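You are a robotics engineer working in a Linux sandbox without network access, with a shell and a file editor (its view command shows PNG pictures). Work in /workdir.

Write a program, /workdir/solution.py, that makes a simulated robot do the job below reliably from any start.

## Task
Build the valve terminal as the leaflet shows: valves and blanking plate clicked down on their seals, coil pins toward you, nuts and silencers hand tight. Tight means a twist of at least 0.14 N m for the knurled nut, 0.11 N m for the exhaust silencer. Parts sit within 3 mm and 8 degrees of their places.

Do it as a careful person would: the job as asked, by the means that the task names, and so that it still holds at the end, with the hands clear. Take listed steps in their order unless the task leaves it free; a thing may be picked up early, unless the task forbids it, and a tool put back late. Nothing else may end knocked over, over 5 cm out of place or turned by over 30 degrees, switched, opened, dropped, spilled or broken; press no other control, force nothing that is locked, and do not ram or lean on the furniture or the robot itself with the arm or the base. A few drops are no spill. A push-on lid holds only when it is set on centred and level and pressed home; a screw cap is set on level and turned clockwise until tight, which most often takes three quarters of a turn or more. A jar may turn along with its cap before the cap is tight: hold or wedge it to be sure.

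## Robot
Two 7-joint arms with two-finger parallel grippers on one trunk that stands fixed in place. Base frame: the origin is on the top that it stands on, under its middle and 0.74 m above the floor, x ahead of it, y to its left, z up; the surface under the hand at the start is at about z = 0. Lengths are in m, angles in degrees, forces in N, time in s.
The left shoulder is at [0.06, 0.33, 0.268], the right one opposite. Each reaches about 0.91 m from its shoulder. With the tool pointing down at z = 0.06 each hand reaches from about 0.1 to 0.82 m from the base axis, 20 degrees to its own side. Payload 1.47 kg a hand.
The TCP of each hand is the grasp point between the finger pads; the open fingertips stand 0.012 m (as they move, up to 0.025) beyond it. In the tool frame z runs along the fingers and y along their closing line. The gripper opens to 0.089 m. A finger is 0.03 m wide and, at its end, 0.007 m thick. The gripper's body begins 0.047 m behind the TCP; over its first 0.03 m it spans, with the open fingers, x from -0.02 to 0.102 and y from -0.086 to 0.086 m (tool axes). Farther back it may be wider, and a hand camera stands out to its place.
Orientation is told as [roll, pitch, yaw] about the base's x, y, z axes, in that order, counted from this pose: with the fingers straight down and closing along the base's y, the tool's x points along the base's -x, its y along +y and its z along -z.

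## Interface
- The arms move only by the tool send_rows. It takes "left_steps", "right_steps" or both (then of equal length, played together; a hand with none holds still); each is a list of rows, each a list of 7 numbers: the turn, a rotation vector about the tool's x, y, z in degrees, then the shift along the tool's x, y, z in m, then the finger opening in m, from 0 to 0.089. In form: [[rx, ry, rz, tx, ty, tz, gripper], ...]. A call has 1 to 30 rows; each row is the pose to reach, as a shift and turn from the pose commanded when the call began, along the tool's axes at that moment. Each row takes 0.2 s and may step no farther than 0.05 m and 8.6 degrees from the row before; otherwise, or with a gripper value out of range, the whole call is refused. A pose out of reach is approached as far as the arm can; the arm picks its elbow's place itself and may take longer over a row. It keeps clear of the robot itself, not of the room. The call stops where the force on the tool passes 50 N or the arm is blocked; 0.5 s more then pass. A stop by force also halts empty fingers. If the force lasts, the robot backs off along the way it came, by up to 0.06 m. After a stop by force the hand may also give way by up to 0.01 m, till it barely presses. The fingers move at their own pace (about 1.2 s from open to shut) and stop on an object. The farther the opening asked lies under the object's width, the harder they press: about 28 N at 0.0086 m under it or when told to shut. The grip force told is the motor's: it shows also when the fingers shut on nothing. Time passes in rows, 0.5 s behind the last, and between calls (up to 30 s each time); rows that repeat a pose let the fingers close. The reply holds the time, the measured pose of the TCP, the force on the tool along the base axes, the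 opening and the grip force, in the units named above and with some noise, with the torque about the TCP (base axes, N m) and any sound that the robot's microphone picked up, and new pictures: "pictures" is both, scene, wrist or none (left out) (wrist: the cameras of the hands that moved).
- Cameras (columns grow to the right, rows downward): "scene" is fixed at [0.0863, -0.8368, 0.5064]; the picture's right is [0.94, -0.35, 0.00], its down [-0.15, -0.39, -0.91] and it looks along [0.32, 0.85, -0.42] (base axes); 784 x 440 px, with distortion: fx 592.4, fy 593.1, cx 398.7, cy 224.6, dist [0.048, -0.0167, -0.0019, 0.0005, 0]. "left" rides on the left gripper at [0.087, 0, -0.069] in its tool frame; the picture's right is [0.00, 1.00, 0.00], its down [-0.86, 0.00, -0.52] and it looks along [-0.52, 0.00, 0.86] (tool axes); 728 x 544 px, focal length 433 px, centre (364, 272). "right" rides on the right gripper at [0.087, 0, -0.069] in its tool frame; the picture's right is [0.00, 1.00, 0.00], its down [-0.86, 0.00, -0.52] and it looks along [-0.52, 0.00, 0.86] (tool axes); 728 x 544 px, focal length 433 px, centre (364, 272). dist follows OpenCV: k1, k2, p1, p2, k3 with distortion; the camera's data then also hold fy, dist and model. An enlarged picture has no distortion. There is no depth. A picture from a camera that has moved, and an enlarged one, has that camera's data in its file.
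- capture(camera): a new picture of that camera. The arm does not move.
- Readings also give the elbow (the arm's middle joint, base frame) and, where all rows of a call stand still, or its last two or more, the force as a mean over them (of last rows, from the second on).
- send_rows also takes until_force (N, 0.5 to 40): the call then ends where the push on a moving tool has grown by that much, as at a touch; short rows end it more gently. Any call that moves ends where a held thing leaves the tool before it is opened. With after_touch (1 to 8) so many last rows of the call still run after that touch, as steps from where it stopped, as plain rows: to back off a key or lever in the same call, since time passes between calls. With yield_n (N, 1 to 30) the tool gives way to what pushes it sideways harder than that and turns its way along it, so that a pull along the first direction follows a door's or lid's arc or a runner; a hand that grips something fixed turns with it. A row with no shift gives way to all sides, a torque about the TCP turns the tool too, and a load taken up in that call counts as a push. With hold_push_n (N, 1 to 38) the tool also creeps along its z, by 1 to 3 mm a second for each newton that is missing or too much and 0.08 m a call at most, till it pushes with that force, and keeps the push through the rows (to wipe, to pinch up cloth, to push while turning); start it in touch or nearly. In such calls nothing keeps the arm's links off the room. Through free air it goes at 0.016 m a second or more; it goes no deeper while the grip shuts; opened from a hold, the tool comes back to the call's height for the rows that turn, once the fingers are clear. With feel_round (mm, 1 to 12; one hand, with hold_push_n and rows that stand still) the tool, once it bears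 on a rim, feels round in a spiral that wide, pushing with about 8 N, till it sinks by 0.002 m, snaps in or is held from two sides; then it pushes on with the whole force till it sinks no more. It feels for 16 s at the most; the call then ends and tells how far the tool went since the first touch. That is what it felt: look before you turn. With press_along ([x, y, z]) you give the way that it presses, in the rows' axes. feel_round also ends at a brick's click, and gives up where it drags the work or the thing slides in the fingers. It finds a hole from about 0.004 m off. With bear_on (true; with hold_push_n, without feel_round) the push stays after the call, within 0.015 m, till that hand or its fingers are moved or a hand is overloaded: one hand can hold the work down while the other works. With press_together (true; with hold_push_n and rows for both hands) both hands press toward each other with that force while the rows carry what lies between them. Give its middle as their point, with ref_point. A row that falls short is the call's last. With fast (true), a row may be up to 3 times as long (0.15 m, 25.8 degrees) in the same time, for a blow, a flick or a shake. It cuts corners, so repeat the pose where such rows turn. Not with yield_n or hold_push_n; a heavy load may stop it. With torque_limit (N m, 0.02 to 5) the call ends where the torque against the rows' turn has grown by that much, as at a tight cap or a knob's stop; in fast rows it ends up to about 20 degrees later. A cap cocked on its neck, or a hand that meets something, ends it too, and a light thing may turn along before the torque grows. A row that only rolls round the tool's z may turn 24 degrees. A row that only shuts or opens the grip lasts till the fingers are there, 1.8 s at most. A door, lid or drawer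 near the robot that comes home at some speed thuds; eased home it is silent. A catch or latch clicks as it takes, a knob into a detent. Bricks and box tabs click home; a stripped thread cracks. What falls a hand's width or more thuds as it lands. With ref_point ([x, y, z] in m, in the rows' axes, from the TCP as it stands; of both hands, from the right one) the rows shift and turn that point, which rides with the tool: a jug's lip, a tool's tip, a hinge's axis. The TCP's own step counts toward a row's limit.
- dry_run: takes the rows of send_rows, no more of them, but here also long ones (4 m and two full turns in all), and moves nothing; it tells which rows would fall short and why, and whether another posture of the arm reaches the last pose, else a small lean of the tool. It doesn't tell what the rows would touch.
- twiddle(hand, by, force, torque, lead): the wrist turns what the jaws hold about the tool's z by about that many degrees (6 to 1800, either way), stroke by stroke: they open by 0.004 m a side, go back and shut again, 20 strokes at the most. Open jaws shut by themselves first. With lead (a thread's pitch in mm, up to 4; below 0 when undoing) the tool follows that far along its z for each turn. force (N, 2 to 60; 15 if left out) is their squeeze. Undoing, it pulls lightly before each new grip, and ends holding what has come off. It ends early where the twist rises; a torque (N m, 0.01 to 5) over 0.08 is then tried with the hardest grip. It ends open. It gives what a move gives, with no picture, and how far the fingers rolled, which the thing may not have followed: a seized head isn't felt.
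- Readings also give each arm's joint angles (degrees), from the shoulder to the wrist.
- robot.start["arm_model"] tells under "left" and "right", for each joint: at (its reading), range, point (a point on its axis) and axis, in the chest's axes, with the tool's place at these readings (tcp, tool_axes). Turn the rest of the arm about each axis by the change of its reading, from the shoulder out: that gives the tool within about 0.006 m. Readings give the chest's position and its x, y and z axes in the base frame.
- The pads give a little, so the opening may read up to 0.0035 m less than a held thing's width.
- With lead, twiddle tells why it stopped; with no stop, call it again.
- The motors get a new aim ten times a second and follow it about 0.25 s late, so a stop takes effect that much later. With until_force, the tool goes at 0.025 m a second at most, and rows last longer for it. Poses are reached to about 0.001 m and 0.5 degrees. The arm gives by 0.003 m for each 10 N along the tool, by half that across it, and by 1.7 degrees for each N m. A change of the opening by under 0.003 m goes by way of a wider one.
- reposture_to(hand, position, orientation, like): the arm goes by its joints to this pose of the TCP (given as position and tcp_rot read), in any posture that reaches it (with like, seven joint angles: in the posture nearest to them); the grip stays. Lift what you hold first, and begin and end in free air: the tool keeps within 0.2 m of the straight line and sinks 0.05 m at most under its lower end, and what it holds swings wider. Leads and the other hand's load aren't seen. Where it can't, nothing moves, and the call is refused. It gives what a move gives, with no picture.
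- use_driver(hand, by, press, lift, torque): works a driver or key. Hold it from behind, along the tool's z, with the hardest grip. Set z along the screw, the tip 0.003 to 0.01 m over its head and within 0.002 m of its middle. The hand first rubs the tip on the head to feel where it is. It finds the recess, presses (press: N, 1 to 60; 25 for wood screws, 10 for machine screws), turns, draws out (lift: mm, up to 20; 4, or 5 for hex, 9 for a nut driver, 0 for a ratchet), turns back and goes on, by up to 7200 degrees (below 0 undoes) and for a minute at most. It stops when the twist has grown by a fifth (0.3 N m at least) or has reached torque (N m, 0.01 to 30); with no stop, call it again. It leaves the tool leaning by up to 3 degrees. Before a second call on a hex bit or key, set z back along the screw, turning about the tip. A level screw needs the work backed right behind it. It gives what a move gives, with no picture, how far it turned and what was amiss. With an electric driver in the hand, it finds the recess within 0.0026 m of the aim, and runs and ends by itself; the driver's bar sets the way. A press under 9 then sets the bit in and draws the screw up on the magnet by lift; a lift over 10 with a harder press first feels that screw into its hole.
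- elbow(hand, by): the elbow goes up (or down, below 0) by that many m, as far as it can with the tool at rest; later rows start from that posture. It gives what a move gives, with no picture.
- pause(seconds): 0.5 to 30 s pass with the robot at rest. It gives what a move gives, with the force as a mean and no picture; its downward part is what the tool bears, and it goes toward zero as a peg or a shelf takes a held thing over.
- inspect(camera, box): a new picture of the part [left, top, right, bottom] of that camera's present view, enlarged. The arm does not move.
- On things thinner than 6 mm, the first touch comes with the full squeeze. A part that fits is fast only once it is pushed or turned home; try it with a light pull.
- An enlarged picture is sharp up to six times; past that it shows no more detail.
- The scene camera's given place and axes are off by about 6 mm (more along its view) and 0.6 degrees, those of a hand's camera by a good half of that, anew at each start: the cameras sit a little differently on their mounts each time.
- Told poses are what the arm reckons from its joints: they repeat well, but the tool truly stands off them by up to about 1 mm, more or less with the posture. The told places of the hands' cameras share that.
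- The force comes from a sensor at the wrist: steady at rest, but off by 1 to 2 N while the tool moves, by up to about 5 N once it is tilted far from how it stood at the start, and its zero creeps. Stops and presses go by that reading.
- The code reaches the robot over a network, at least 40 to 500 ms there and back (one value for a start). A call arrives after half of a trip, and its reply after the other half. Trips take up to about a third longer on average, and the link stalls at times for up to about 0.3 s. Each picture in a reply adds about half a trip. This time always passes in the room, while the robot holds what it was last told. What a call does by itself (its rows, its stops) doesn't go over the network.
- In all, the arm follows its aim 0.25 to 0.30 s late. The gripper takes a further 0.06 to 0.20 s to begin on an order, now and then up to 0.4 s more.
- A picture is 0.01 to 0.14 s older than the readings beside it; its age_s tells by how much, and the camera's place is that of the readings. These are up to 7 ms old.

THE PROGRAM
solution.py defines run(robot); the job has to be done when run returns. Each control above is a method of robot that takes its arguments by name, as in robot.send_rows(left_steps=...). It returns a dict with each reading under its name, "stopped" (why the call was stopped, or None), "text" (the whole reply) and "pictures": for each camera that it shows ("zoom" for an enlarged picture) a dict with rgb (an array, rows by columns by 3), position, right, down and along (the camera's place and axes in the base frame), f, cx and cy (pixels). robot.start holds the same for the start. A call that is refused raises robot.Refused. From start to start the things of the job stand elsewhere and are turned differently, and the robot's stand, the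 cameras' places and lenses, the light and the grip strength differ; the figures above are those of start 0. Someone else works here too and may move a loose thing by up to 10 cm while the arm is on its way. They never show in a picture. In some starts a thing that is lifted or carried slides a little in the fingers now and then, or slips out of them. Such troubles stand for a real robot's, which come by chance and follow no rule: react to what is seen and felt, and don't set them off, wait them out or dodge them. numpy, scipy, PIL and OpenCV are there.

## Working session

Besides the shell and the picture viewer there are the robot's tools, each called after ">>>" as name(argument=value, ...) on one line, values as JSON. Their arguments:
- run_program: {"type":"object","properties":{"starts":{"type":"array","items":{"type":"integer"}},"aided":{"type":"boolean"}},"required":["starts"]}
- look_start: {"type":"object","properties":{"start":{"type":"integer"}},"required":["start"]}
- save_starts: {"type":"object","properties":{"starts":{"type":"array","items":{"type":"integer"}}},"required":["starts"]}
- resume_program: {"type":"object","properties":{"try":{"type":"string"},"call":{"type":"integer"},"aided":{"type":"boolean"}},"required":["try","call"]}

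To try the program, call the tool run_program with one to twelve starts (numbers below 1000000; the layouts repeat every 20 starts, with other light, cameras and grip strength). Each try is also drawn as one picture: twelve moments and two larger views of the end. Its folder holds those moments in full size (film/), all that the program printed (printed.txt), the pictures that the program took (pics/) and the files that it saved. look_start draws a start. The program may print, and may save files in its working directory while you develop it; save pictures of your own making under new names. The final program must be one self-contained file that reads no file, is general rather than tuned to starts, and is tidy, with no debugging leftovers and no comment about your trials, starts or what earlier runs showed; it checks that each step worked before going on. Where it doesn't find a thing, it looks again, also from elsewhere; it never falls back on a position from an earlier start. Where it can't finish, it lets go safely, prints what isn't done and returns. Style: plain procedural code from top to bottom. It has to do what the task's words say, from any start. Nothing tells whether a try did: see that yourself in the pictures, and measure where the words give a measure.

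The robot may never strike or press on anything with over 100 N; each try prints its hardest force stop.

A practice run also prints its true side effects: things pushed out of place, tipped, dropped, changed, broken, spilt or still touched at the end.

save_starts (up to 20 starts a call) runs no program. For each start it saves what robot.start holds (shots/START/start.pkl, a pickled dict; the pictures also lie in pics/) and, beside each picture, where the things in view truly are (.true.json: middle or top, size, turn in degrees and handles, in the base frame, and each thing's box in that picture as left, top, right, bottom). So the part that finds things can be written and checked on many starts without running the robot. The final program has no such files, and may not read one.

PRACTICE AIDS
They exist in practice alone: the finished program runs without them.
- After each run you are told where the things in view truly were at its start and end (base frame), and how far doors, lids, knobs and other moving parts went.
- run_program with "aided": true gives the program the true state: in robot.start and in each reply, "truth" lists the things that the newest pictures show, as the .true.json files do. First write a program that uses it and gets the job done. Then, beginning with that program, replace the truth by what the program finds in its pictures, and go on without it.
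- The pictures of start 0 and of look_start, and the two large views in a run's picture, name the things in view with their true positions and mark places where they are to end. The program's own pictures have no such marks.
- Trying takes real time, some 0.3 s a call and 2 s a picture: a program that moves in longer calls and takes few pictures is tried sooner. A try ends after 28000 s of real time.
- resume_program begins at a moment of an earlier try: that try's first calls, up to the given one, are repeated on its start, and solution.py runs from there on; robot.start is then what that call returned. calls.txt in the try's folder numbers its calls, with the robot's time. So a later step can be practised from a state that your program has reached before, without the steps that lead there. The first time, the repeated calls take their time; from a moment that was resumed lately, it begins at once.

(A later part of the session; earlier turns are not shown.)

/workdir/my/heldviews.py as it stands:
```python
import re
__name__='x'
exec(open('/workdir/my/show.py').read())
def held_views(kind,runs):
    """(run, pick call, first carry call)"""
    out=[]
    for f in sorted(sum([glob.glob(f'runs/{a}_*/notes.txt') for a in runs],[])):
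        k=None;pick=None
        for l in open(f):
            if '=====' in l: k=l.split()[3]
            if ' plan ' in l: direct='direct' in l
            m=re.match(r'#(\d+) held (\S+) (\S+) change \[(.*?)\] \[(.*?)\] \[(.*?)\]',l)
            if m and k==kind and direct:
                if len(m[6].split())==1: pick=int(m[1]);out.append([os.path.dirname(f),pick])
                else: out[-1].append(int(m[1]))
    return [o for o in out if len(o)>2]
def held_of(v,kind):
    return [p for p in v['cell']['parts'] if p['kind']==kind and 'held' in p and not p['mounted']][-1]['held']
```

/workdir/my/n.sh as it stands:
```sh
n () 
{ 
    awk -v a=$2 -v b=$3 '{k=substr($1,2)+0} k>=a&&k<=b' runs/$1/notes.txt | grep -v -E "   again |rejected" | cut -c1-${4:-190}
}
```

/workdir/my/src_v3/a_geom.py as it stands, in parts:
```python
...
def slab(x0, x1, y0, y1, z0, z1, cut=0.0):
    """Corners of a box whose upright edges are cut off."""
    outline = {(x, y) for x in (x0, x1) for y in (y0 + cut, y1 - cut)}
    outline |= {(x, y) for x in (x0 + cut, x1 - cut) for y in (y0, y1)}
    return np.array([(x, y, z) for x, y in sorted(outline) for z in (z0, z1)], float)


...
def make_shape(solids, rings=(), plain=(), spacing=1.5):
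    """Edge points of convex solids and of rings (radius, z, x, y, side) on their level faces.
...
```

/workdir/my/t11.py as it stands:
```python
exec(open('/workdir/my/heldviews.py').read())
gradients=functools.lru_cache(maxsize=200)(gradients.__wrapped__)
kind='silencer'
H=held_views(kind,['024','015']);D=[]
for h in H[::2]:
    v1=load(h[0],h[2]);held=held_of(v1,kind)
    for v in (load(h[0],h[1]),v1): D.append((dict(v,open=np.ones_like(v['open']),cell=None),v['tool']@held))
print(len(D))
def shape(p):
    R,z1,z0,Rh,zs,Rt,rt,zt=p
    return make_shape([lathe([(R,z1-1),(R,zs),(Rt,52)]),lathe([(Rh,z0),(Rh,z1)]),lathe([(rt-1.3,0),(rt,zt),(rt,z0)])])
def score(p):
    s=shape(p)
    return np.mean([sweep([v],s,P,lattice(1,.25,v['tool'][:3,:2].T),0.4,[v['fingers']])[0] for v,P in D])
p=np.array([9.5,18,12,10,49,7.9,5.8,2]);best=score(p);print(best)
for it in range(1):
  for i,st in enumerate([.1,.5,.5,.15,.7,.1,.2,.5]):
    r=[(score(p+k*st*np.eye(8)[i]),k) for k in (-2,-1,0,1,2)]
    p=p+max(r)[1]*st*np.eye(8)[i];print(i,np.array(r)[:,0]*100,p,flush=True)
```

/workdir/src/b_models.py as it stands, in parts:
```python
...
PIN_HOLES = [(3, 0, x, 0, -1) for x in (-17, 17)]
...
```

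View /workdir/my/t.png

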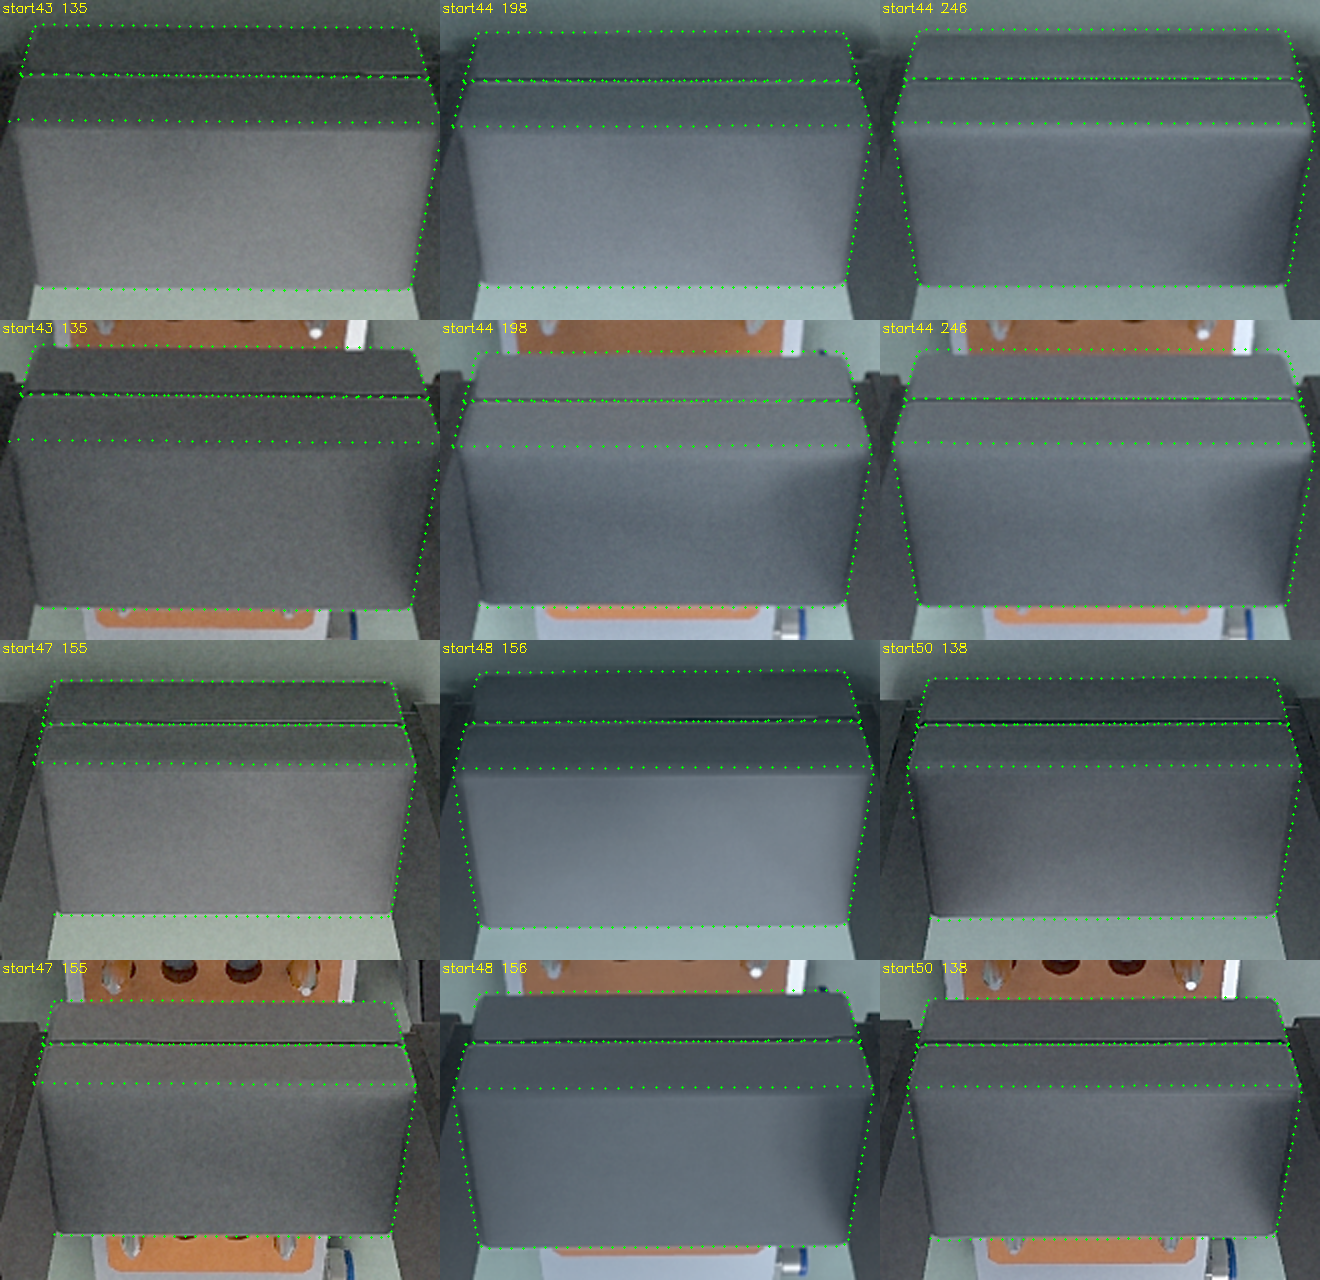

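```bash
cd /workdir; python3 - <<'E'
s=open('my/t11.py').read()
i=s.index('def shape(p)');j=s.index('def score')
s=s[:i]+'''def shape(p):
    a,b,z0,zm,a2,b2,zt,cut=p
    return make_shape([slab(-a,a,-b,b,z0,zm,cut),slab(-a2,a2,-b2,b2,zm,zt,cut)],PIN_HOLES)
'''+s[j:]
s=s.replace('[9.5,18,12,10,49,7.9,5.8,2]','[24.7,14.7,0,9.8,24.6,14.6,17.8,.6]').replace('[.1,.5,.5,.15,.7,.1,.2,.5]','[.15,.15,.25,.25,.15,.15,.25,.2]').replace("kind='silencer'","kind='blank'").replace('H[::2]','H')
open('my/t12.py','w').write(s)
E
python3 my/t12.py; . my/n.sh; grep -n "== 5 \|== 6 " runs/024_start58/notes.txt runs/024_start44/notes.txt; n 024_start58 144 236 170
```

```text
38
0.4530493556927206
0 [45.23 45.35 45.3  45.39 45.34] [24.85 14.7   0.    9.8  24.6  14.6  17.8   0.6 ]
1 [45.55 45.61 45.39 44.48 43.48] [24.85 14.55  0.    9.8  24.6  14.6  17.8   0.6 ]
2 [44.9  45.4  45.61 45.77 45.67] [24.85 14.55  0.25  9.8  24.6  14.6  17.8   0.6 ]
3 [45.82 46.03 45.77 45.85 45.52] [24.85 14.55  0.25  9.55 24.6  14.6  17.8   0.6 ]
4 [46.17 46.29 46.03 45.65 45.87] [24.85 14.55  0.25  9.55 24.45 14.6  17.8   0.6 ]
5 [45.42 46.15 46.29 45.84 44.94] [24.85 14.55  0.25  9.55 24.45 14.6  17.8   0.6 ]
6 [46.33 46.38 46.29 45.58 44.43] [24.85 14.55  0.25  9.55 24.45 14.6  17.55  0.6 ]
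7 [45.66 46.28 46.38 46.69 46.78] [24.85 14.55  0.25  9.55 24.45 14.6  17.55  1.  ]
runs/024_start58/notes.txt:129:#134 ===== 5 blank grey t 191.8 real 265
runs/024_start58/notes.txt:226:#248 ===== 6 valve yellow t 418.6 real 572
runs/024_start44/notes.txt:125:#131 ===== 5 blank grey t 192.0 real 279
runs/024_start44/notes.txt:242:#257 ===== 6 valve yellow t 444.6 real 615
#144 close look True True [0.78 0.20 0.00] 1.7 
#147 held 0.82 1.0 change [-0.02 -0.46 0.02] [-0.00 0.12 -0.24] [0.41]
#151 held 0.90 0.50 change [-0.06 0.08 0.03] [-0.01 0.06 -0.17] [0.41 0.40 0.36 0.31 0.30 0.29]
#154 held 0.88 0.88 change [-0.01 -0.13 0.02] [-0.00 0.07 0.10] [0.43 0.40 0.37 0.33 0.30 0.28]
#154 marks 0.98 [0.37 -0.99 -0.03]
#154 off [-2.2 -0.39 31.7] [-0.36 -0.02 0.07]
#156 held 0.85 0.50 change [-0.07 -0.06 -0.00] [0.00 -0.10 0.05] [0.43 0.38 0.38 0.31 0.34 0.34]
#159 held 0.87 0.61 change [0.03 0.17 0.02] [-0.00 0.07 -0.03] [0.44 0.41 0.38 0.31 0.31 0.28]
#159 marks 0.98 [0.64 -1.0 -0.04]
#159 off [-2.4 -0.35 31.7] [-0.34 -0.01 0.08]
#161 held 0.90 0.61 change [-0.08 0.02 0.00] [-0.00 -0.10 -0.01] [0.44 0.39 0.37 0.34 0.33 0.34]
#161 marks 0.98 [0.58 -1.1 0.19]
#161 off [-0.51 -0.12 13.6] [-0.23 0.01 0.07]
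#163 held 0.84 1.0 change [0.01 -0.96 -0.00] [0.00 -0.09 0.01] [0.43 0.40 0.38 0.34 0.34 0.34]
#163 off [0.52 -0.14 13.8] [-0.14 0.00 0.09]
#165 held 0.87 0.50 change [-0.05 0.95 0.00] [-0.00 -0.07 0.03] [0.43 0.39 0.34 0.33 0.34 0.34]
#168 set aside <413.5 244.2 25.7 y90>
#177 found blank grey 0.41 <412.7 244.6 0.0 y-0> True
#183 examined blank [412.7 244.6 12.0] 0.44 <412.7 244.2 0.0 y-0> 
#183 askew 0.43 <412.9 244.1 -0.0 y180 l1>
#184 plan left direct 0.13 w 50 <412.7 244.2 0.0 y-0> <412.7 244.2 25.8 y90> <389.4 -79.7 60.2 y90> <389.4 -79.7 34.4 y0> 0
#186 close look True True [0.03 -0.25 0.00] 0.10 
#189 held 0.95 1.0 change [0.79 -0.39 0.03] [0.00 0.06 -0.14] [0.47]
#193 held 0.87 0.96 change [-0.02 -0.01 0.03] [0.00 0.05 -0.13] [0.45 0.43 0.36 0.32 0.29 0.31]
#193 marks 0.99 [0.54 -0.75 0.02]
#193 off [-1.3 0.22 29.2] [0.03 0.05 -0.07]
#195 held 0.89 0.70 change [-0.07 -0.01 0.00] [0.00 -0.09 0.08] [0.48 0.44 0.37 0.33 0.33 0.33]
#195 marks 0.99 [0.48 -1.1 -0.02]
#195 off [0.35 0.39 14.7] [0.11 0.06 -0.15]
#197 held 0.90 0.52 change [0.07 0.01 0.03] [0.00 0.08 -0.12] [0.47 0.44 0.37 0.33 0.34 0.34]
#200 held 0.89 0.50 change [-0.03 -0.03 0.03] [0.00 0.06 0.06] [0.46 0.43 0.34 0.32 0.29 0.30]
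#203 held 0.90 0.88 change [0.02 0.04 0.03] [0.00 0.05 -0.05] [0.45 0.43 0.34 0.32 0.29 0.30]
#203 marks 0.98 [0.61 -1.1 -0.07]
#203 off [-1.6 0.31 29.3] [-0.07 0.06 -0.05]
#205 held 0.92 0.50 change [-0.01 -0.03 0.02] [0.00 0.02 0.09] [0.47 0.43 0.36 0.32 0.33 0.33]
#208 set aside <414.3 245.2 25.4 y90>
#217 found blank grey 0.40 <413.6 244.8 0.0 y0> True
#223 examined blank [413.6 244.8 12.0] 0.43 <413.5 244.5 0.0 y-0> 
#223 askew 0.44 <413.7 244.4 -0.0 y180 l2>
#224 plan left direct 0.13 w 50 <413.5 244.5 0.0 y-0> <413.5 244.5 25.8 y90> <389.4 -79.7 60.2 y90> <389.4 -79.7 34.4 y0> 0
#226 close look True True [0.18 -0.30 0.00] 0.12 
#229 held 0.89 1.0 change [1.3 -0.31 0.00] [-0.00 -0.07 -0.09] [0.47]
#233 held 0.91 0.52 change [-0.88 -0.10 0.03] [0.00 0.05 -0.02] [0.47 0.44 0.36 0.33 0.30 0.30]
#236 held 0.90 0.96 change [-0.01 0.00 0.03] [-0.00 0.04 0.07] [0.46 0.44 0.39 0.33 0.30 0.32]
#236 marks 0.99 [0.32 -1.0 -0.03]
#236 off [-0.44 0.33 28.9] [0.12 -0.05 0.07]
```

```bash
cd /workdir; . my/n.sh; cat src/d_scene.py; n 024_start44 131 257 150; python3 my/show.py p 024_start58 151 156 024_start44 185 202
```

```text
# ---------------------------------------------------------------- finding things in a picture

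def best_match(plan, corner, step, points, weights):
    """The level pose at which these weighted points gather most from the plan, and their mean there."""
    rim = int(np.abs(points).sum(1).max() / step) + 2
    padded = np.pad(plan, rim)
    guesses = []
    for angle in np.arange(-24, 24.1, 1.5):
        cells = np.round(apply(turn(z=angle), points) / step).astype(int) + rim
        votes = sum(weight * padded[x:x + plan.shape[0], y:y + plan.shape[1]] for (x, y, _), weight in zip(cells, weights))
        place = corner + step * np.array(np.unravel_index(votes.argmax(), votes.shape))
        guesses.append((votes.max() / len(points), shift(*place) @ turn(z=angle)))
    return max(guesses, key=first)


def find_manifold(view):
    """The manifold's pose from the pattern of its dark ports, or None."""
    grey = cv2.GaussianBlur(view["rgb"].mean(2, dtype=np.float32), (0, 0), 0.8) + 5
    dark = 1 - grey / cv2.morphologyEx(grey, cv2.MORPH_CLOSE, np.ones((31, 31), np.uint8))
    corner = np.array([150.0, -450.0])
    plan = from_above(view, (dark * view["open"]).astype(np.float32), DECK, corner, (500, 1000), 1.0)
    spots = np.clip(cv2.GaussianBlur(plan, (0, 0), 2) - cv2.GaussianBlur(plan, (0, 0), 9), -0.1, 0.25)
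    votes, pose = best_match(spots, corner, 1, [(x, y, 0) for _, x, y in PORTS], [1] * len(PORTS))
    pose, share = refine([view], SHAPES["manifold"], pose, np.array([10, 10, 5, 1, 1, 5.0]), (3, 2, 1.5))
    return shift(*pose[:2, 3]) @ turn(z=heading(pose)) if votes > 0.165 and share > 0.6 else None


def fit_mount(views, manifold):
    """How the camera truly sits, against its told place, and the manifold's pose, from several views."""
    ports = np.array([(x, y, DECK) for _, x, y in PORTS] + [(x, y, DECK) for x in (-28, 28) for y in (-90, 0, 90)])
    seen = []
    for view in views:
        _, pose = sweep([view], SHAPES["manifold"], manifold, lattice(15, 1), 1.0)
        pose, share = refine([view], SHAPES["manifold"], pose, np.array([10, 10, 5, 1, 1, 5.0]), (3, 2, 1, 0.8))
        pixels = project(view, apply(pose, ports))
        if share > 0.55:
            seen.append((view, ports[in_picture(view, pixels)], pixels[in_picture(view, pixels)]))
    if len(seen) < 3:
        return None

    def unpack(x):
        return shift(*x[:3]) @ turn(*x[3:6]), manifold @ shift(*x[6:8]) @ turn(z=x[8])

    def misses(x):
        mount, pose = unpack(x)
        gaps = [(project(dict(view, pose=view["told"] @ mount), apply(pose, points)) - pixels).ravel()
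                for view, points, pixels in seen]
        return np.concatenate(gaps + [x[:3] / 10, x[3:6]])

    return unpack(least_squares(misses, np.zeros(9), loss="soft_l1", f_scale=0.5).x)


HUES = {"green": (-160, -128, 0.3), "yellow": (-90, -73, 0.6), "brown": (-73, -50, 0.28),
        "orange": (-50, -18, 0.42), "red": (-15, 10, 0.4), "blue": (100, 145, 0.35)}


def tints(view):
    """Log brightness and the log ratios of red and of blue to green."""
    red, green, blue = cv2.split(np.log(cv2.GaussianBlur(view["rgb"].astype(np.float32), (0, 0), 1.2) + 8))
    return cv2.merge([(red + green + blue) / 3, red - green, blue - green])


def bench_tint(views, manifold):
    found = []
    for view in views:
        pixels = project(view, apply(manifold @ shift(-60), lattice(200, 10)))
        found.append(sample(tints(view), pixels[None])[0][in_sight(view, pixels)])
    return np.median(np.vstack(found), axis=0)


def colour_mask(view, colour):
    """Where the picture has this colour. Colours are told against the bench, which is a little green."""
    if colour not in view:
        light, red, blue = cv2.split(tints(view) - view["tint"] - np.float32([0, 0.08, 0.08]))
        hue, depth = np.degrees(np.arctan2(blue, red)), np.hypot(red, blue)
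        masks = {name: (hue > low) & (hue < high) & (depth > least) for name, (low, high, least) in HUES.items()}
        masks["bench"] = (red + blue < -0.095) & (np.abs(red - blue) < 0.12) & (depth < 0.22)
        masks["grey"] = (depth < 0.16) & (light > -0.9) & ~masks["bench"]
        masks["dark"] = light < -0.8
        masks["black"] = (depth < 0.3) & masks["dark"] & ~masks["bench"]
        view.update({name: (mask & view["open"]).astype(np.uint8) for name, mask in masks.items()})
    return view[colour]


def colour_share(views, colour, points):
    """The share of this colour at the points, over all views that have them in sight."""
    found = []
    for view in views:
        pixels = project(view, points)
        found.extend(sample(colour_mask(view, colour), pixels[None])[0][in_sight(view, pixels)])
    return np.mean(found) if found else 0.0


def changed(view, old):
    """Where the view differs from an older one that was taken from about the same place."""
    pixels = np.dstack(np.meshgrid(*map(np.arange, view["open"].shape[::-1])))
    now, before = tints(view), sample(tints(old), project(old, on_level(view, pixels, DECK)))
    before += np.median((now - before)[view["open"]], axis=0)
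    beyond = np.maximum(now - cv2.dilate(before, np.ones((3, 3))), cv2.erode(before, np.ones((3, 3))) - now)
    marks = cv2.morphologyEx((beyond > [0.12, 0.07, 0.07]).any(2).astype(np.uint8), cv2.MORPH_OPEN, np.ones((2, 2)))
    return cv2.morphologyEx(marks, cv2.MORPH_CLOSE, np.ones((11, 11)))


def bench_plan(views, area, things=()):
    """In cells of 2 mm: 1 where some view shows the bare bench, -1 where something unknown covers it, else 0."""
    bare = covered = False
    for view in views:
        known = outline_mask(view, things, 2)
        clear = (colour_mask(view, "bench") | cv2.dilate(colour_mask(view, "yellow"), np.ones((9, 9)))) > 0
        bare = bare | from_above(view, (clear & ~known).astype(np.uint8), 0, *area, 2)
        covered = covered | from_above(view, (view["open"] & ~clear & ~known).astype(np.uint8), 0, *area, 2)
    return np.where(bare, 1.0, -1.0 * covered).astype(np.float32)


def find_leaflet(views, manifold):
    """The pose of the leaflet's stand, from its foot: bare bench before it and beside it."""
    area = manifold[:2, 3] + (70, -420), (220, 840)
    along = np.arange(-200, 201, 20)
    before = [(-5, y, 0) for y in along] + [(x, y, 0) for x in (3, 9, 15) for y in (-226, -218, 218, 226)]
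    behind = [(5, y, 0) for y in along] + [(30, y, 0) for y in along] + [(5, y, 0) for y in (-207, -204, 204, 207)]
    votes, pose = best_match(bench_plan(views, area), area[0], 2, before + behind, [1] * len(before) + [-1] * len(behind))
    return pose if votes > 0.5 else None


def find_clutter(views, area, things):
    """Points on whatever else lies flat on the bench."""
    covered = (bench_plan(views, area, things) < 0).astype(np.uint8)
    cells = np.argwhere(cv2.erode(covered, np.ones((3, 3)))[::2, ::2])
    return np.c_[area[0] + 4 * cells, np.full(len(cells), 13.0)]


def blobs(views, kind, colour, levels, area, others):
    """Places on these levels with a patch of the part's colour and about its size, the plainest first."""
    unknown = [(view["open"] & ~outline_mask(view, others, 0)).astype(np.float32) for view in views]
    merits, spread = [], BLOB_SIZE[kind] / 2
    for z in levels:
        votes = sum(from_above(view, colour_mask(view, colour) * mask, z, *area, 2) for view, mask in zip(views, unknown))
        plan = votes / np.maximum(sum(from_above(view, mask, z, *area, 2) for view, mask in zip(views, unknown)), 1)
        merits.append(cv2.GaussianBlur(plan, (0, 0), spread) - cv2.GaussianBlur(plan, (0, 0), 2.2 * spread))
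    merit, level = np.max(merits, axis=0), np.argmax(merits, axis=0)
    peaks = np.argwhere((merit == cv2.dilate(merit, np.ones((9, 9)))) & (merit > 0.1))
    return [np.array([*(area[0] + 2 * peak), levels[level[tuple(peak)]]])
            for peak in sorted(peaks, key=lambda peak: -merit[tuple(peak)])]


def best_views(views, place, size, others):
    around = place + lattice(size, size / 2)
    bodies = [(inverse(pose), shape["planes"]) for shape, pose in others]
    merits = []
    for view in views:
        clear = in_sight(view, project(view, place + 2 * (around - place)))
        for back, planes in bodies:
            clear[clear] = ~hidden(apply(back, around[clear]), apply(back, view["pose"][:3, 3]), planes)
        offset = view["pose"][:3, 3] - place
        merits.append(max(0, clear.mean() - 0.4) ** 2 * offset[2] / (offset @ offset))
    return [views[i] for i in np.argsort(merits)[::-1][:3] if merits[i] > 0.45 * max(merits)]


def nearby(things, place, reach=80):
    return [(shape, pose) for shape, pose in things if gap_to(shape, pose, place) < reach]


def likeness(views, kind, pose, others):
    """1 where the part's sides look as they should in this pose; each wrong patch halves it."""
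    result = 1.0
    for shade, wanted, points in PATCHES.get(kind, []):
        points, found = apply(pose, points), []
        for view in views:
            pixels = project(view, points)
            keep = in_sight(view, pixels)
            for shape, at in [(SHAPES[kind], pose), *others]:
                keep &= ~hidden(apply(inverse(at), points), apply(inverse(at), view["pose"][:3, 3]), shape["planes"])
            found.extend(sample(colour_mask(view, shade), pixels[None])[0][keep] == wanted)
        if len(found) > 7:
            result *= np.interp(np.mean(found), (0.05, 0.3) if shade == "grey" else (0.3, 0.65), (0.5, 1))
    return result


def rate(views, kind, colour, pose, others):
    """How well the views bear this pose out (0 to 1): by its edges, its colour and the bench around it."""
    core = core_of(kind, pose)
    if core[:, 2].min() < -1 or any(gap_to(shape, at, core).min() < -2.7 for shape, at in others):
        return 0.0
    edges, _ = sweep(views, SHAPES[kind], pose, np.zeros((1, 3)), 0.6, others)
    inside = min(1.0, colour_share(views, colour, core) / 0.45)
    thing, spill = [(SHAPES[kind], pose)], []
    for view in views:
        rim = outline_mask(view, thing, 6) & ~outline_mask(view, thing, 2.5) & ~outline_mask(view, others, 1)
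        spill.extend((colour_mask(view, colour) | colour_mask(view, "black"))[rim & view["open"]])
    outside = np.clip(1.2 - (3.3 if kind == "blank" else 1.6) * np.sum(spill) / (len(spill) + 20), 0.2, 1)
    return edges * inside * outside * likeness(views, kind, pose, others)


def settle(views, kind, colour, pose, others, askew=False):
    """A part's pose drawn onto its edges, with its rating. Unless it lies askew, it keeps its height and tilt."""
    turning = SYMMETRY[kind] > 1 or abs(pose[2, 2]) < 0.99
    freedom = np.array([10.0, 10, 10, 20, 20, 20]) * [1, 1, askew, askew, askew, turning]
    pose, _ = refine(views, SHAPES[kind], pose, freedom, (3, 2.5, 1.5, 0.8) if askew else (2.5, 1.5, 0.8), others)
    return rate(views, kind, colour, pose, others), pose


def fit_part(views, kind, colour, place, rests, others):
    """The rating and pose of a part seen near this place, resting in one of the given ways."""
    views, others = best_views(views, place, BLOB_SIZE[kind], others), nearby(others, place)
    guesses = []
    for rest in rests if views else []:
        for angle in range(0, SYMMETRY[kind] if abs(rest[2, 2]) > 0.99 else 360, 12):
            pose = turn(z=angle) @ rest
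            middle = middle_of(kind, pose)
            centre = np.mean([on_level(view, project(view, place), middle[2]) for view in views], axis=0)
            guesses.append(sweep(views[:2], SHAPES[kind], shift(*(centre - middle)) @ pose, lattice(9, 1.5), 1.2))
    return max((settle(views, kind, colour, pose, others)
                for pose in likeliest(views, kind, guesses, 2 + 2 * len(rests), others)), key=first, default=(0.0, None))


def fit_askew(views, kind, colour, place, others):
    """The rating and pose of a part that may lean on something or lie on top of it."""
    offsets = np.vstack([lattice(7.5, 2.5) + (0, 0, z) for z in range(-12, 7, 6)])
    guesses, others = [], nearby(others, place)
    for tilt in ASKEW if SYMMETRY[kind] > 1 else [(0, angle) for angle in range(0, 181, 12)]:
        for angle in range(0, 360, 15):
            pose = turn(z=angle) @ resting(kind, tilt)
            x, y, z = place - middle_of(kind, pose)
            guesses.append(sweep(views, SHAPES[kind], shift(x, y, max(z, 12)) @ pose, offsets, 1.5))
    return max((settle(views, kind, colour, pose, others, True) for pose in likeliest(views, kind, guesses, 20, others)),
               key=first)


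def likeliest(views, kind, guesses, count, others):
    guesses = sorted(guesses, key=first, reverse=True)[:5 * count]
    guesses = [(score * likeness(views, kind, pose, others) ** 0.3, pose) for score, pose in guesses]
    return [pose for _, pose in sorted(guesses, key=first, reverse=True)[:count]]


def find_parts(views, kind, colour, area, rests, others):
    """The ratings and poses of such parts in the area, the best first."""
    z = np.mean([middle_of(kind, rest)[2] for rest in rests])
    places = (place for place in blobs(views, kind, colour, [z], area, others)
              if colour_share(views, "bench", place + circle(3 * BLOB_SIZE[kind], 0)) > 0.1
              and not nearby(others, place, 1))
    fits = [fit_part(views, kind, colour, place, rests, others) for place in itertools.islice(places, 20)]
    found = []
    for score, pose in sorted(fits, key=first, reverse=True):
        if score > 0 and all(apart(pose, other) > 15 for _, other in found):
            found.append((score, pose))
    return found
#131 marks 0.96 [0.49 -0.23 -0.31]
#131 sits 0.98 1.0 [0.18 0.43 -0.32] [0.36 -0.05 -0.29] 
#131 ===== 5 blank grey t 192.0 real 279
#138 plan left direct 0.03 w 50 <487.8 66.2 0.0 y19> <487.8 66.2 25.8 y109> <390.4 20.9 60.2 y90> <390.4 20.9 34.4 y0> 0
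#140 close look True True [-0.39 0.29 0.00] 0.33 
#143 held 0.85 0.79 change [0.02 -0.11 0.03] [0.00 0.03 0.16] [0.37]
#146    > stopped in row 1 (left hand): the held thing left the tool; the commanded pose is now the measured one
#155 found blank grey 0.36 <474.3 118.3 15.0 y-153 l90> True
#161 lost nut grey 0.00 <328.9 135.6 0.0 y-0>
#161 examined blank [469.6 127.1 20.0] 0.42 <474.4 118.5 15.0 y-152 l90> 
#161 askew 0.46 <474.5 118.5 14.6 y39 l91>
#167 found nut grey 0.55 <329.7 135.6 0.0 y-0> True
#173 examined nut [329.7 135.6 10.5] 0.56 <329.7 135.4 0.0 y-0> 
#173 askew 0.57 <329.6 135.3 10.5 y60 l177>
#174 plan left put down 26.1 w 50 <474.7 117.5 15.0 y-152 l90> <466.7 133.0 29.6 y118 l30> <466.4 419.5 29.9 y133 l30> <463.8 422.4 7.5 y-137 l30> 0
#176 close look True True [-0.45 0.89 0.00] 0.12 
#179 held 0.85 1.0 change [-0.06 -0.12 0.03] [-0.00 -0.04 -0.15] [0.40]
#183 held 0.92 1.0 change [0.22 0.08 0.10] [-0.00 -0.33 0.28] [0.48 0.48 0.40 0.39 0.40 0.36]
#183 off [-0.25 -0.25 30.2] [0.41 0.19 -0.34]
#185 held 0.97 1.0 change [-1.9 0.08 2.1] [0.14 -0.24 -0.05] [0.51 0.53 0.41 0.38 0.50 0.35]
#185 off [-1.6 1.9 13.0] [0.65 0.23 -0.38]
#186 lowered [-0.00 0.98 -1.3] [-0.10 0.80 0.70]
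#190 plan left direct 0.04 w 50 <465.1 420.9 0.0 y-137> <465.1 420.9 25.8 y133> <390.4 20.9 60.2 y90> <390.4 20.9 34.4 y-180> 0
#192 close look True True [-4.2 5.6 0.00] 1.5 
#193 plan left direct 3.1 w 50 <461.0 426.5 0.0 y-139> <461.0 426.5 25.8 y131> <390.4 20.9 60.2 y90> <390.4 20.9 34.4 y-180> 0
#195 close look True True [0.12 -0.04 0.00] 0.25 
#198 held 0.86 1.0 change [0.22 -0.39 0.02] [0.01 0.09 -0.19] [0.44]
#202 held 0.82 0.50 change [-2.3 -0.04 2.1] [0.01 -0.53 0.12] [0.37 0.38 0.34 0.33 0.29 0.27]
#205 held 0.88 0.52 change [0.01 0.16 -0.00] [0.01 -0.01 0.02] [0.43 0.39 0.33 0.33 0.29 0.26]
#208 held 0.88 0.50 change [-0.03 0.55 0.00] [0.00 -0.00 -0.02] [0.42 0.39 0.34 0.33 0.29 0.27]
#211 set aside <489.5 271.7 25.4 y60>
#220 lost nut grey 0.00 <293.7 219.8 0.0 y-0>
#220 found blank grey 0.39 <489.2 271.5 0.0 y149> True
#220 found blank grey 0.35 <474.1 -206.8 15.0 y-180 l90> False
#226 examined blank [487.2 273.5 12.0] 0.41 <489.2 271.8 -0.0 y150> 
#226 askew 0.37 <487.5 269.1 2.3 y-30 l18>
#232 found nut grey 0.54 <293.6 219.5 0.0 y-0> True
#238 examined nut [293.6 219.5 12.0] 0.49 <293.2 219.3 0.0 y-0> 
#241 plan left direct 1.2 w 50 <489.2 271.4 -0.0 y150> <489.2 271.4 25.8 y60> <390.4 20.9 60.2 y90> <390.4 20.9 34.4 y-180> 0
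#243 close look True True [-0.03 0.14 0.00] 0.25 
#246 held 0.79 1.0 change [1.3 0.06 0.01] [0.00 -0.05 -0.12] [0.42]
#250 held 0.80 1.0 change [-0.01 -0.17 0.02] [0.00 -0.08 0.30] [0.43 0.38 0.36 0.33 0.32 0.27]
#250 marks 0.98 [0.23 -0.32 -0.18]
#250 off [0.04 -0.10 31.5] [-0.11 -0.13 -0.59]
#252 held 0.91 1.0 change [-0.13 -0.03 0.02] [0.00 -0.06 -0.16] [0.46 0.41 0.38 0.33 0.33 0.33]
#252 marks 1.00 [0.08 -0.51 -0.07]
#252 off [0.21 0.19 13.5] [-0.07 -0.11 -0.44]
#253    > heard: snap
#253 lowered [0.62 0.13 -0.31] [-0.10 -0.30 1.0]
#257 marks 0.97 [0.24 -0.55 -0.21]
#257 sits 0.80 1.0 [0.01 0.48 -0.36] [0.07 -0.18 -0.32] 
#257 ===== 6 valve yellow t 444.6 real 615
```

View /workdir/my/t.png

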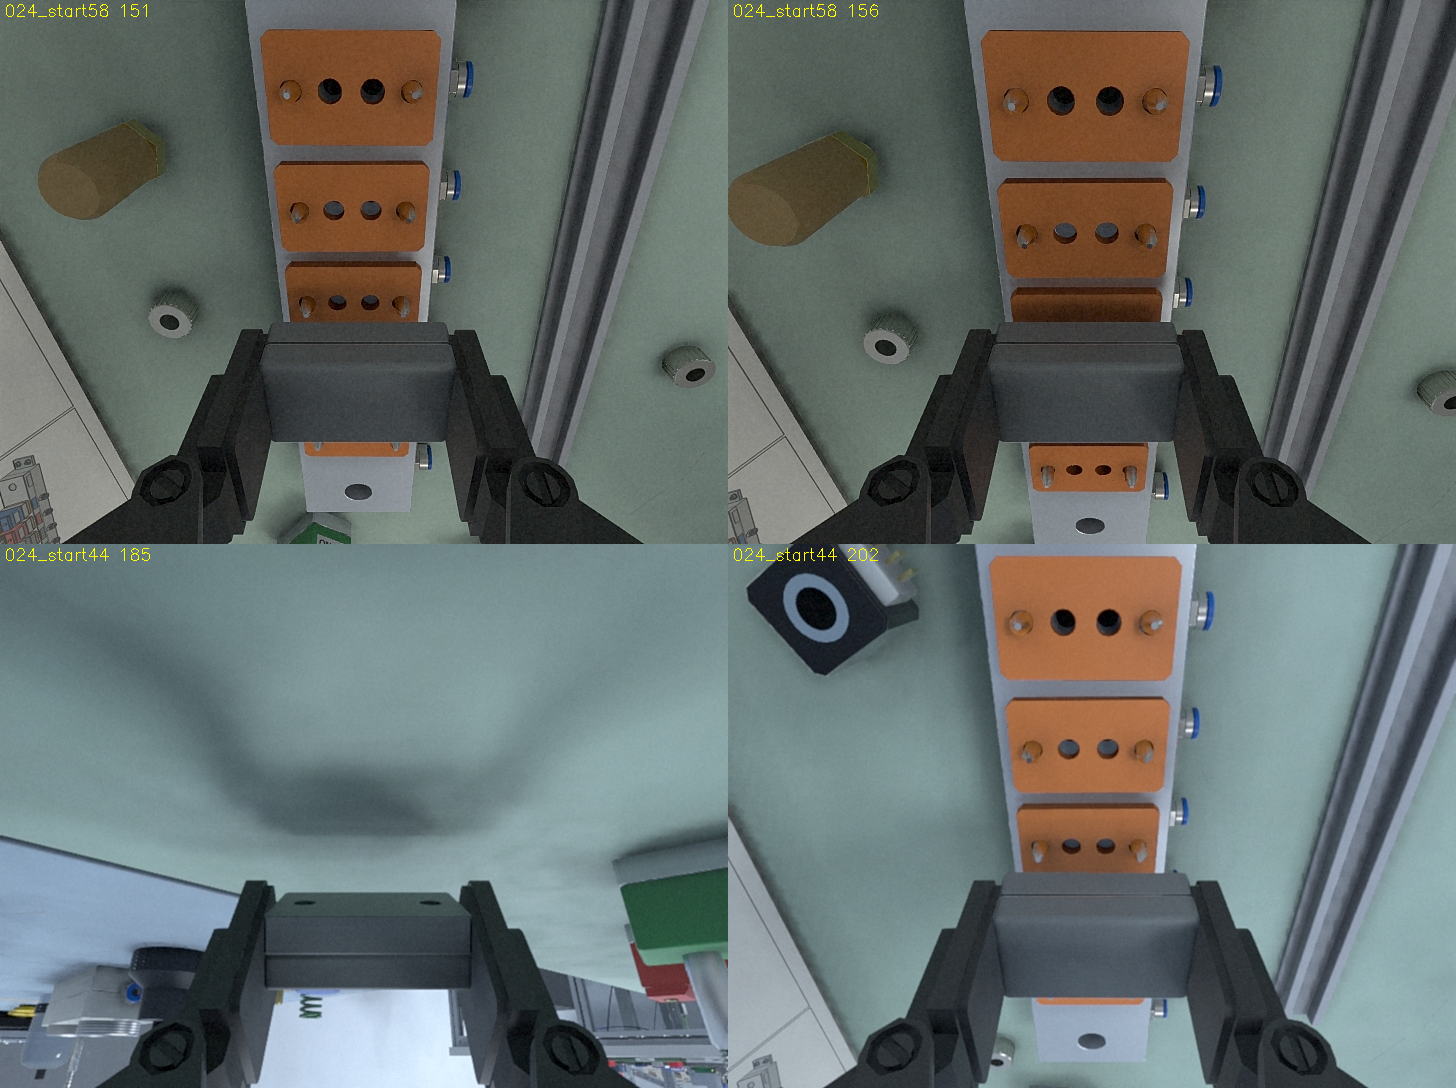

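```bash
cd /workdir; awk '($1>=443 && $1<=452)||($1>=478&&$1<=485)||($1>=417&&$1<=426)' runs/024_start54/trace.txt | cut -c1-170; grep -h "heard" runs/0{13,15,24}_*/notes.txt | sed 's/^#[0-9]* *//' | cut -c1-30 | sort | uniq -c; grep -l "pop" runs/*/notes.txt; for k in seal blank valve coil; do echo $k; awk -v k=$k '/=====/{kind=$4} kind==k && ($2=="held"||$2=="sits") && $4<0.9 {print FILENAME,$1,$2,$4}' runs/0{13,15,24}_*/notes.txt | sed 's/runs.//;s/.notes.txt//' | tr '\n' ';'; echo; done; ls runs/024_start54/v4*.pkl | tr '\n' ' '; python3 my/show.py 024_start54 426 444 485 636
```

```text
417 803.1 left <349.6 190.9 119.0 y64> [-0.08 -0.01 -0.92] w 18.0 10.6 F [-0.10 0.40 0.20] J [23, -19, 2, 156, 1, 44, -91] {'fast': True, 'torque_limit': 0.07} []
418 806.5 left <349.6 190.7 119.6 y-115> [-0.08 -0.21 -0.94] w 23.5 0.1 F [-0.20 0.20 -0.10] J [-7, -22, 34, 155, 17, 45, 77] {'fast': True} []
419 808.1 left <349.7 190.7 119.6 y-116> [0.02 -0.21 -0.94] w 18.0 11.0 F [-0.40 0.00 0.00] J [-7, -22, 33, 155, 17, 45, 77] {} []
420 810.9 left <349.5 190.6 119.1 y85> [-0.18 -0.31 -0.82] w 18.7 11.9 F [-0.60 0.30 0.00] J [18, -19, 8, 156, 4, 43, -72] {'fast': True, 'torque_limit': 0.07} ['stopped 
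421 813.1 left <349.7 190.9 120.6 y125> [0.02 -0.01 0.06] w 23.3 0.0 F [-0.20 0.20 0.00] J [12, -20, 14, 156, 7, 44, -34] {'fast': True} []
423 826.1 left <349.6 191.2 120.5 y114> [0.00 0.00 -0.10] w 31.2 0.0 F [-0.30 -0.10 0.10] J [14, -20, 12, 156, 6, 44, -45] {} []
424 827.5 left <349.7 191.5 141.2 y114> [0.16 0.25 0.60] w 31.2 0.0 F [-0.30 -0.20 0.00] J [14, -23, 11, 154, 6, 48, -45] {} []
425 828.9 left <349.3 191.2 185.6 y114> [-0.10 -0.16 0.00] w 31.2 0.0 F [-0.20 -0.20 0.10] J [15, -27, 10, 150, 6, 57, -45] {} []
443 853.7 left <351.4 164.8 133.1 y-105> [-0.29 -0.00 -0.02] w 18.7 24.7 F [0.10 0.10 -0.10] J [-20, -27, 50, 151, 26, 50, 84] {} []
445 856.4 left <351.7 164.6 125.9 y-105> [0.01 -0.20 7.7] w 18.7 25.4 F [0.20 -0.10 0.40] J [-22, -26, 52, 151, 27, 49, 84] {'until_force': 3.5} ["stopped in row 8 (left 
446 863.0 left <342.6 149.0 124.9 y39> [0.57 0.18 -0.91] w 18.7 25.6 F [0.00 0.30 3.3] J [17, -18, 16, 153, 6, 44, -114] {'hold_push_n': 3, 'torque_limit': 0.07} []
447 866.4 left <349.8 155.6 120.2 y-121> [0.20 0.67 -0.29] w 24.0 0.3 F [-0.30 0.20 -0.20] J [-16, -22, 48, 152, 23, 46, 72] {'fast': True} []
448 868.0 left <349.5 155.1 119.1 y-121> [-0.10 0.17 -1.4] w 18.5 10.4 F [-2.7 1.1 0.40] J [-16, -22, 48, 152, 23, 46, 72] {} []
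449 870.8 left <348.5 155.9 118.4 y59> [-1.1 0.97 -1.5] w 18.5 10.0 F [-2.7 0.20 -0.10] J [14, -16, 17, 153, 8, 43, -96] {'fast': True, 'torque_limit': 0.07} []
450 874.1 left <349.8 155.1 120.1 y-121> [0.20 0.17 -0.39] w 23.5 0.1 F [0.00 0.00 -0.20] J [-16, -23, 48, 152, 24, 46, 72] {'fast': True} []
451 875.6 left <349.4 155.3 119.9 y-121> [-0.20 0.37 -0.59] w 18.5 8.2 F [-0.60 0.10 -0.30] J [-16, -23, 48, 152, 24, 46, 72] {} []
452 878.4 left <350.0 155.3 119.1 y59> [0.40 0.37 -0.76] w 18.0 8.4 F [0.40 -0.10 -0.30] J [12, -16, 19, 152, 8, 43, -96] {'fast': True, 'torque_limit': 0.07} []
478 948.0 left <349.4 155.5 119.8 y-121> [-0.20 0.57 -0.69] w 18.0 11.0 F [-0.90 0.20 2.4] J [-13, -22, 45, 152, 22, 46, 73] {} []
479 950.9 left <349.4 155.0 119.3 y88> [-0.20 0.07 -0.56] w 18.0 10.8 F [0.20 0.10 -0.10] J [10, -17, 22, 152, 9, 43, -68] {'fast': True, 'torque_limit': 0.07} ['stopped 
480 952.5 left <349.2 155.3 121.2 y126> [-0.40 0.37 0.71] w 23.5 0.1 F [-0.20 -0.20 -0.40] J [5, -17, 27, 152, 11, 44, -32] {'fast': True} []
482 966.4 left <349.4 154.8 119.9 y106> [0.00 0.00 0.00] w 31.2 0.1 F [0.20 -0.10 -0.40] J [8, -17, 24, 152, 9, 44, -50] {} []
483 967.8 left <349.4 155.0 139.6 y106> [-0.02 0.27 -0.30] w 31.2 0.1 F [0.10 0.00 -0.40] J [8, -20, 23, 151, 10, 48, -50] {} []
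484 969.2 left <349.4 155.2 185.4 y106> [-0.06 0.62 0.50] w 31.2 0.0 F [-0.10 -0.20 -0.40] J [9, -24, 21, 146, 10, 57, -51] {} []
      1 > heard: pop
     25 > heard: snap
     63 > the left tool went since the
     17 > the right tool went since th
runs/015_start40/notes.txt
runs/020_start40/notes.txt
seal

blank
015_start33 #147 held 0.50;015_start33 #150 held 0.61;015_start40 #168 held 0.79;015_start49 #139 held 0.79;024_start44 #143 held 0.79;024_start44 #202 held 0.50;024_start44 #205 held 0.52;024_start44 #208 held 0.50;024_start47 #159 held 0.79;024_start56 #155 held 0.61;024_start56 #157 held 0.50;024_start56 #160 held 0.88;024_start58 #151 held 0.50;024_start58 #154 held 0.88;024_start58 #156 held 0.50;024_start58 #159 held 0.61;024_start58 #161 held 0.61;024_start58 #165 held 0.50;024_start58 #195 held 0.70;024_start58 #197 held 0.52;024_start58 #200 held 0.50;024_start58 #203 held 0.88;024_start58 #205 held 0.50;024_start58 #233 held 0.52;024_start58 #238 held 0.50;024_start58 #241 held 0.79;
valve
013_start31 #247 held 0.76;013_start31 #251 held 0.69;013_start31 #253 held 0.54;
coil
015_start32 #271 held 0.50;
runs/024_start54/v426.pkl runs/024_start54/v429.pkl runs/024_start54/v432.pkl runs/024_start54/v436.pkl runs/024_start54/v438.pkl runs/024_start54/v440.pkl runs/024_start54/v442.pkl runs/024_start54/v444.pkl runs/024_start54/v485.pkl runs/024_start54/v488.pkl runs/024_start54/v491.pkl runs/024_start54/v495.pkl runs/024_start54/v497.pkl 
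```

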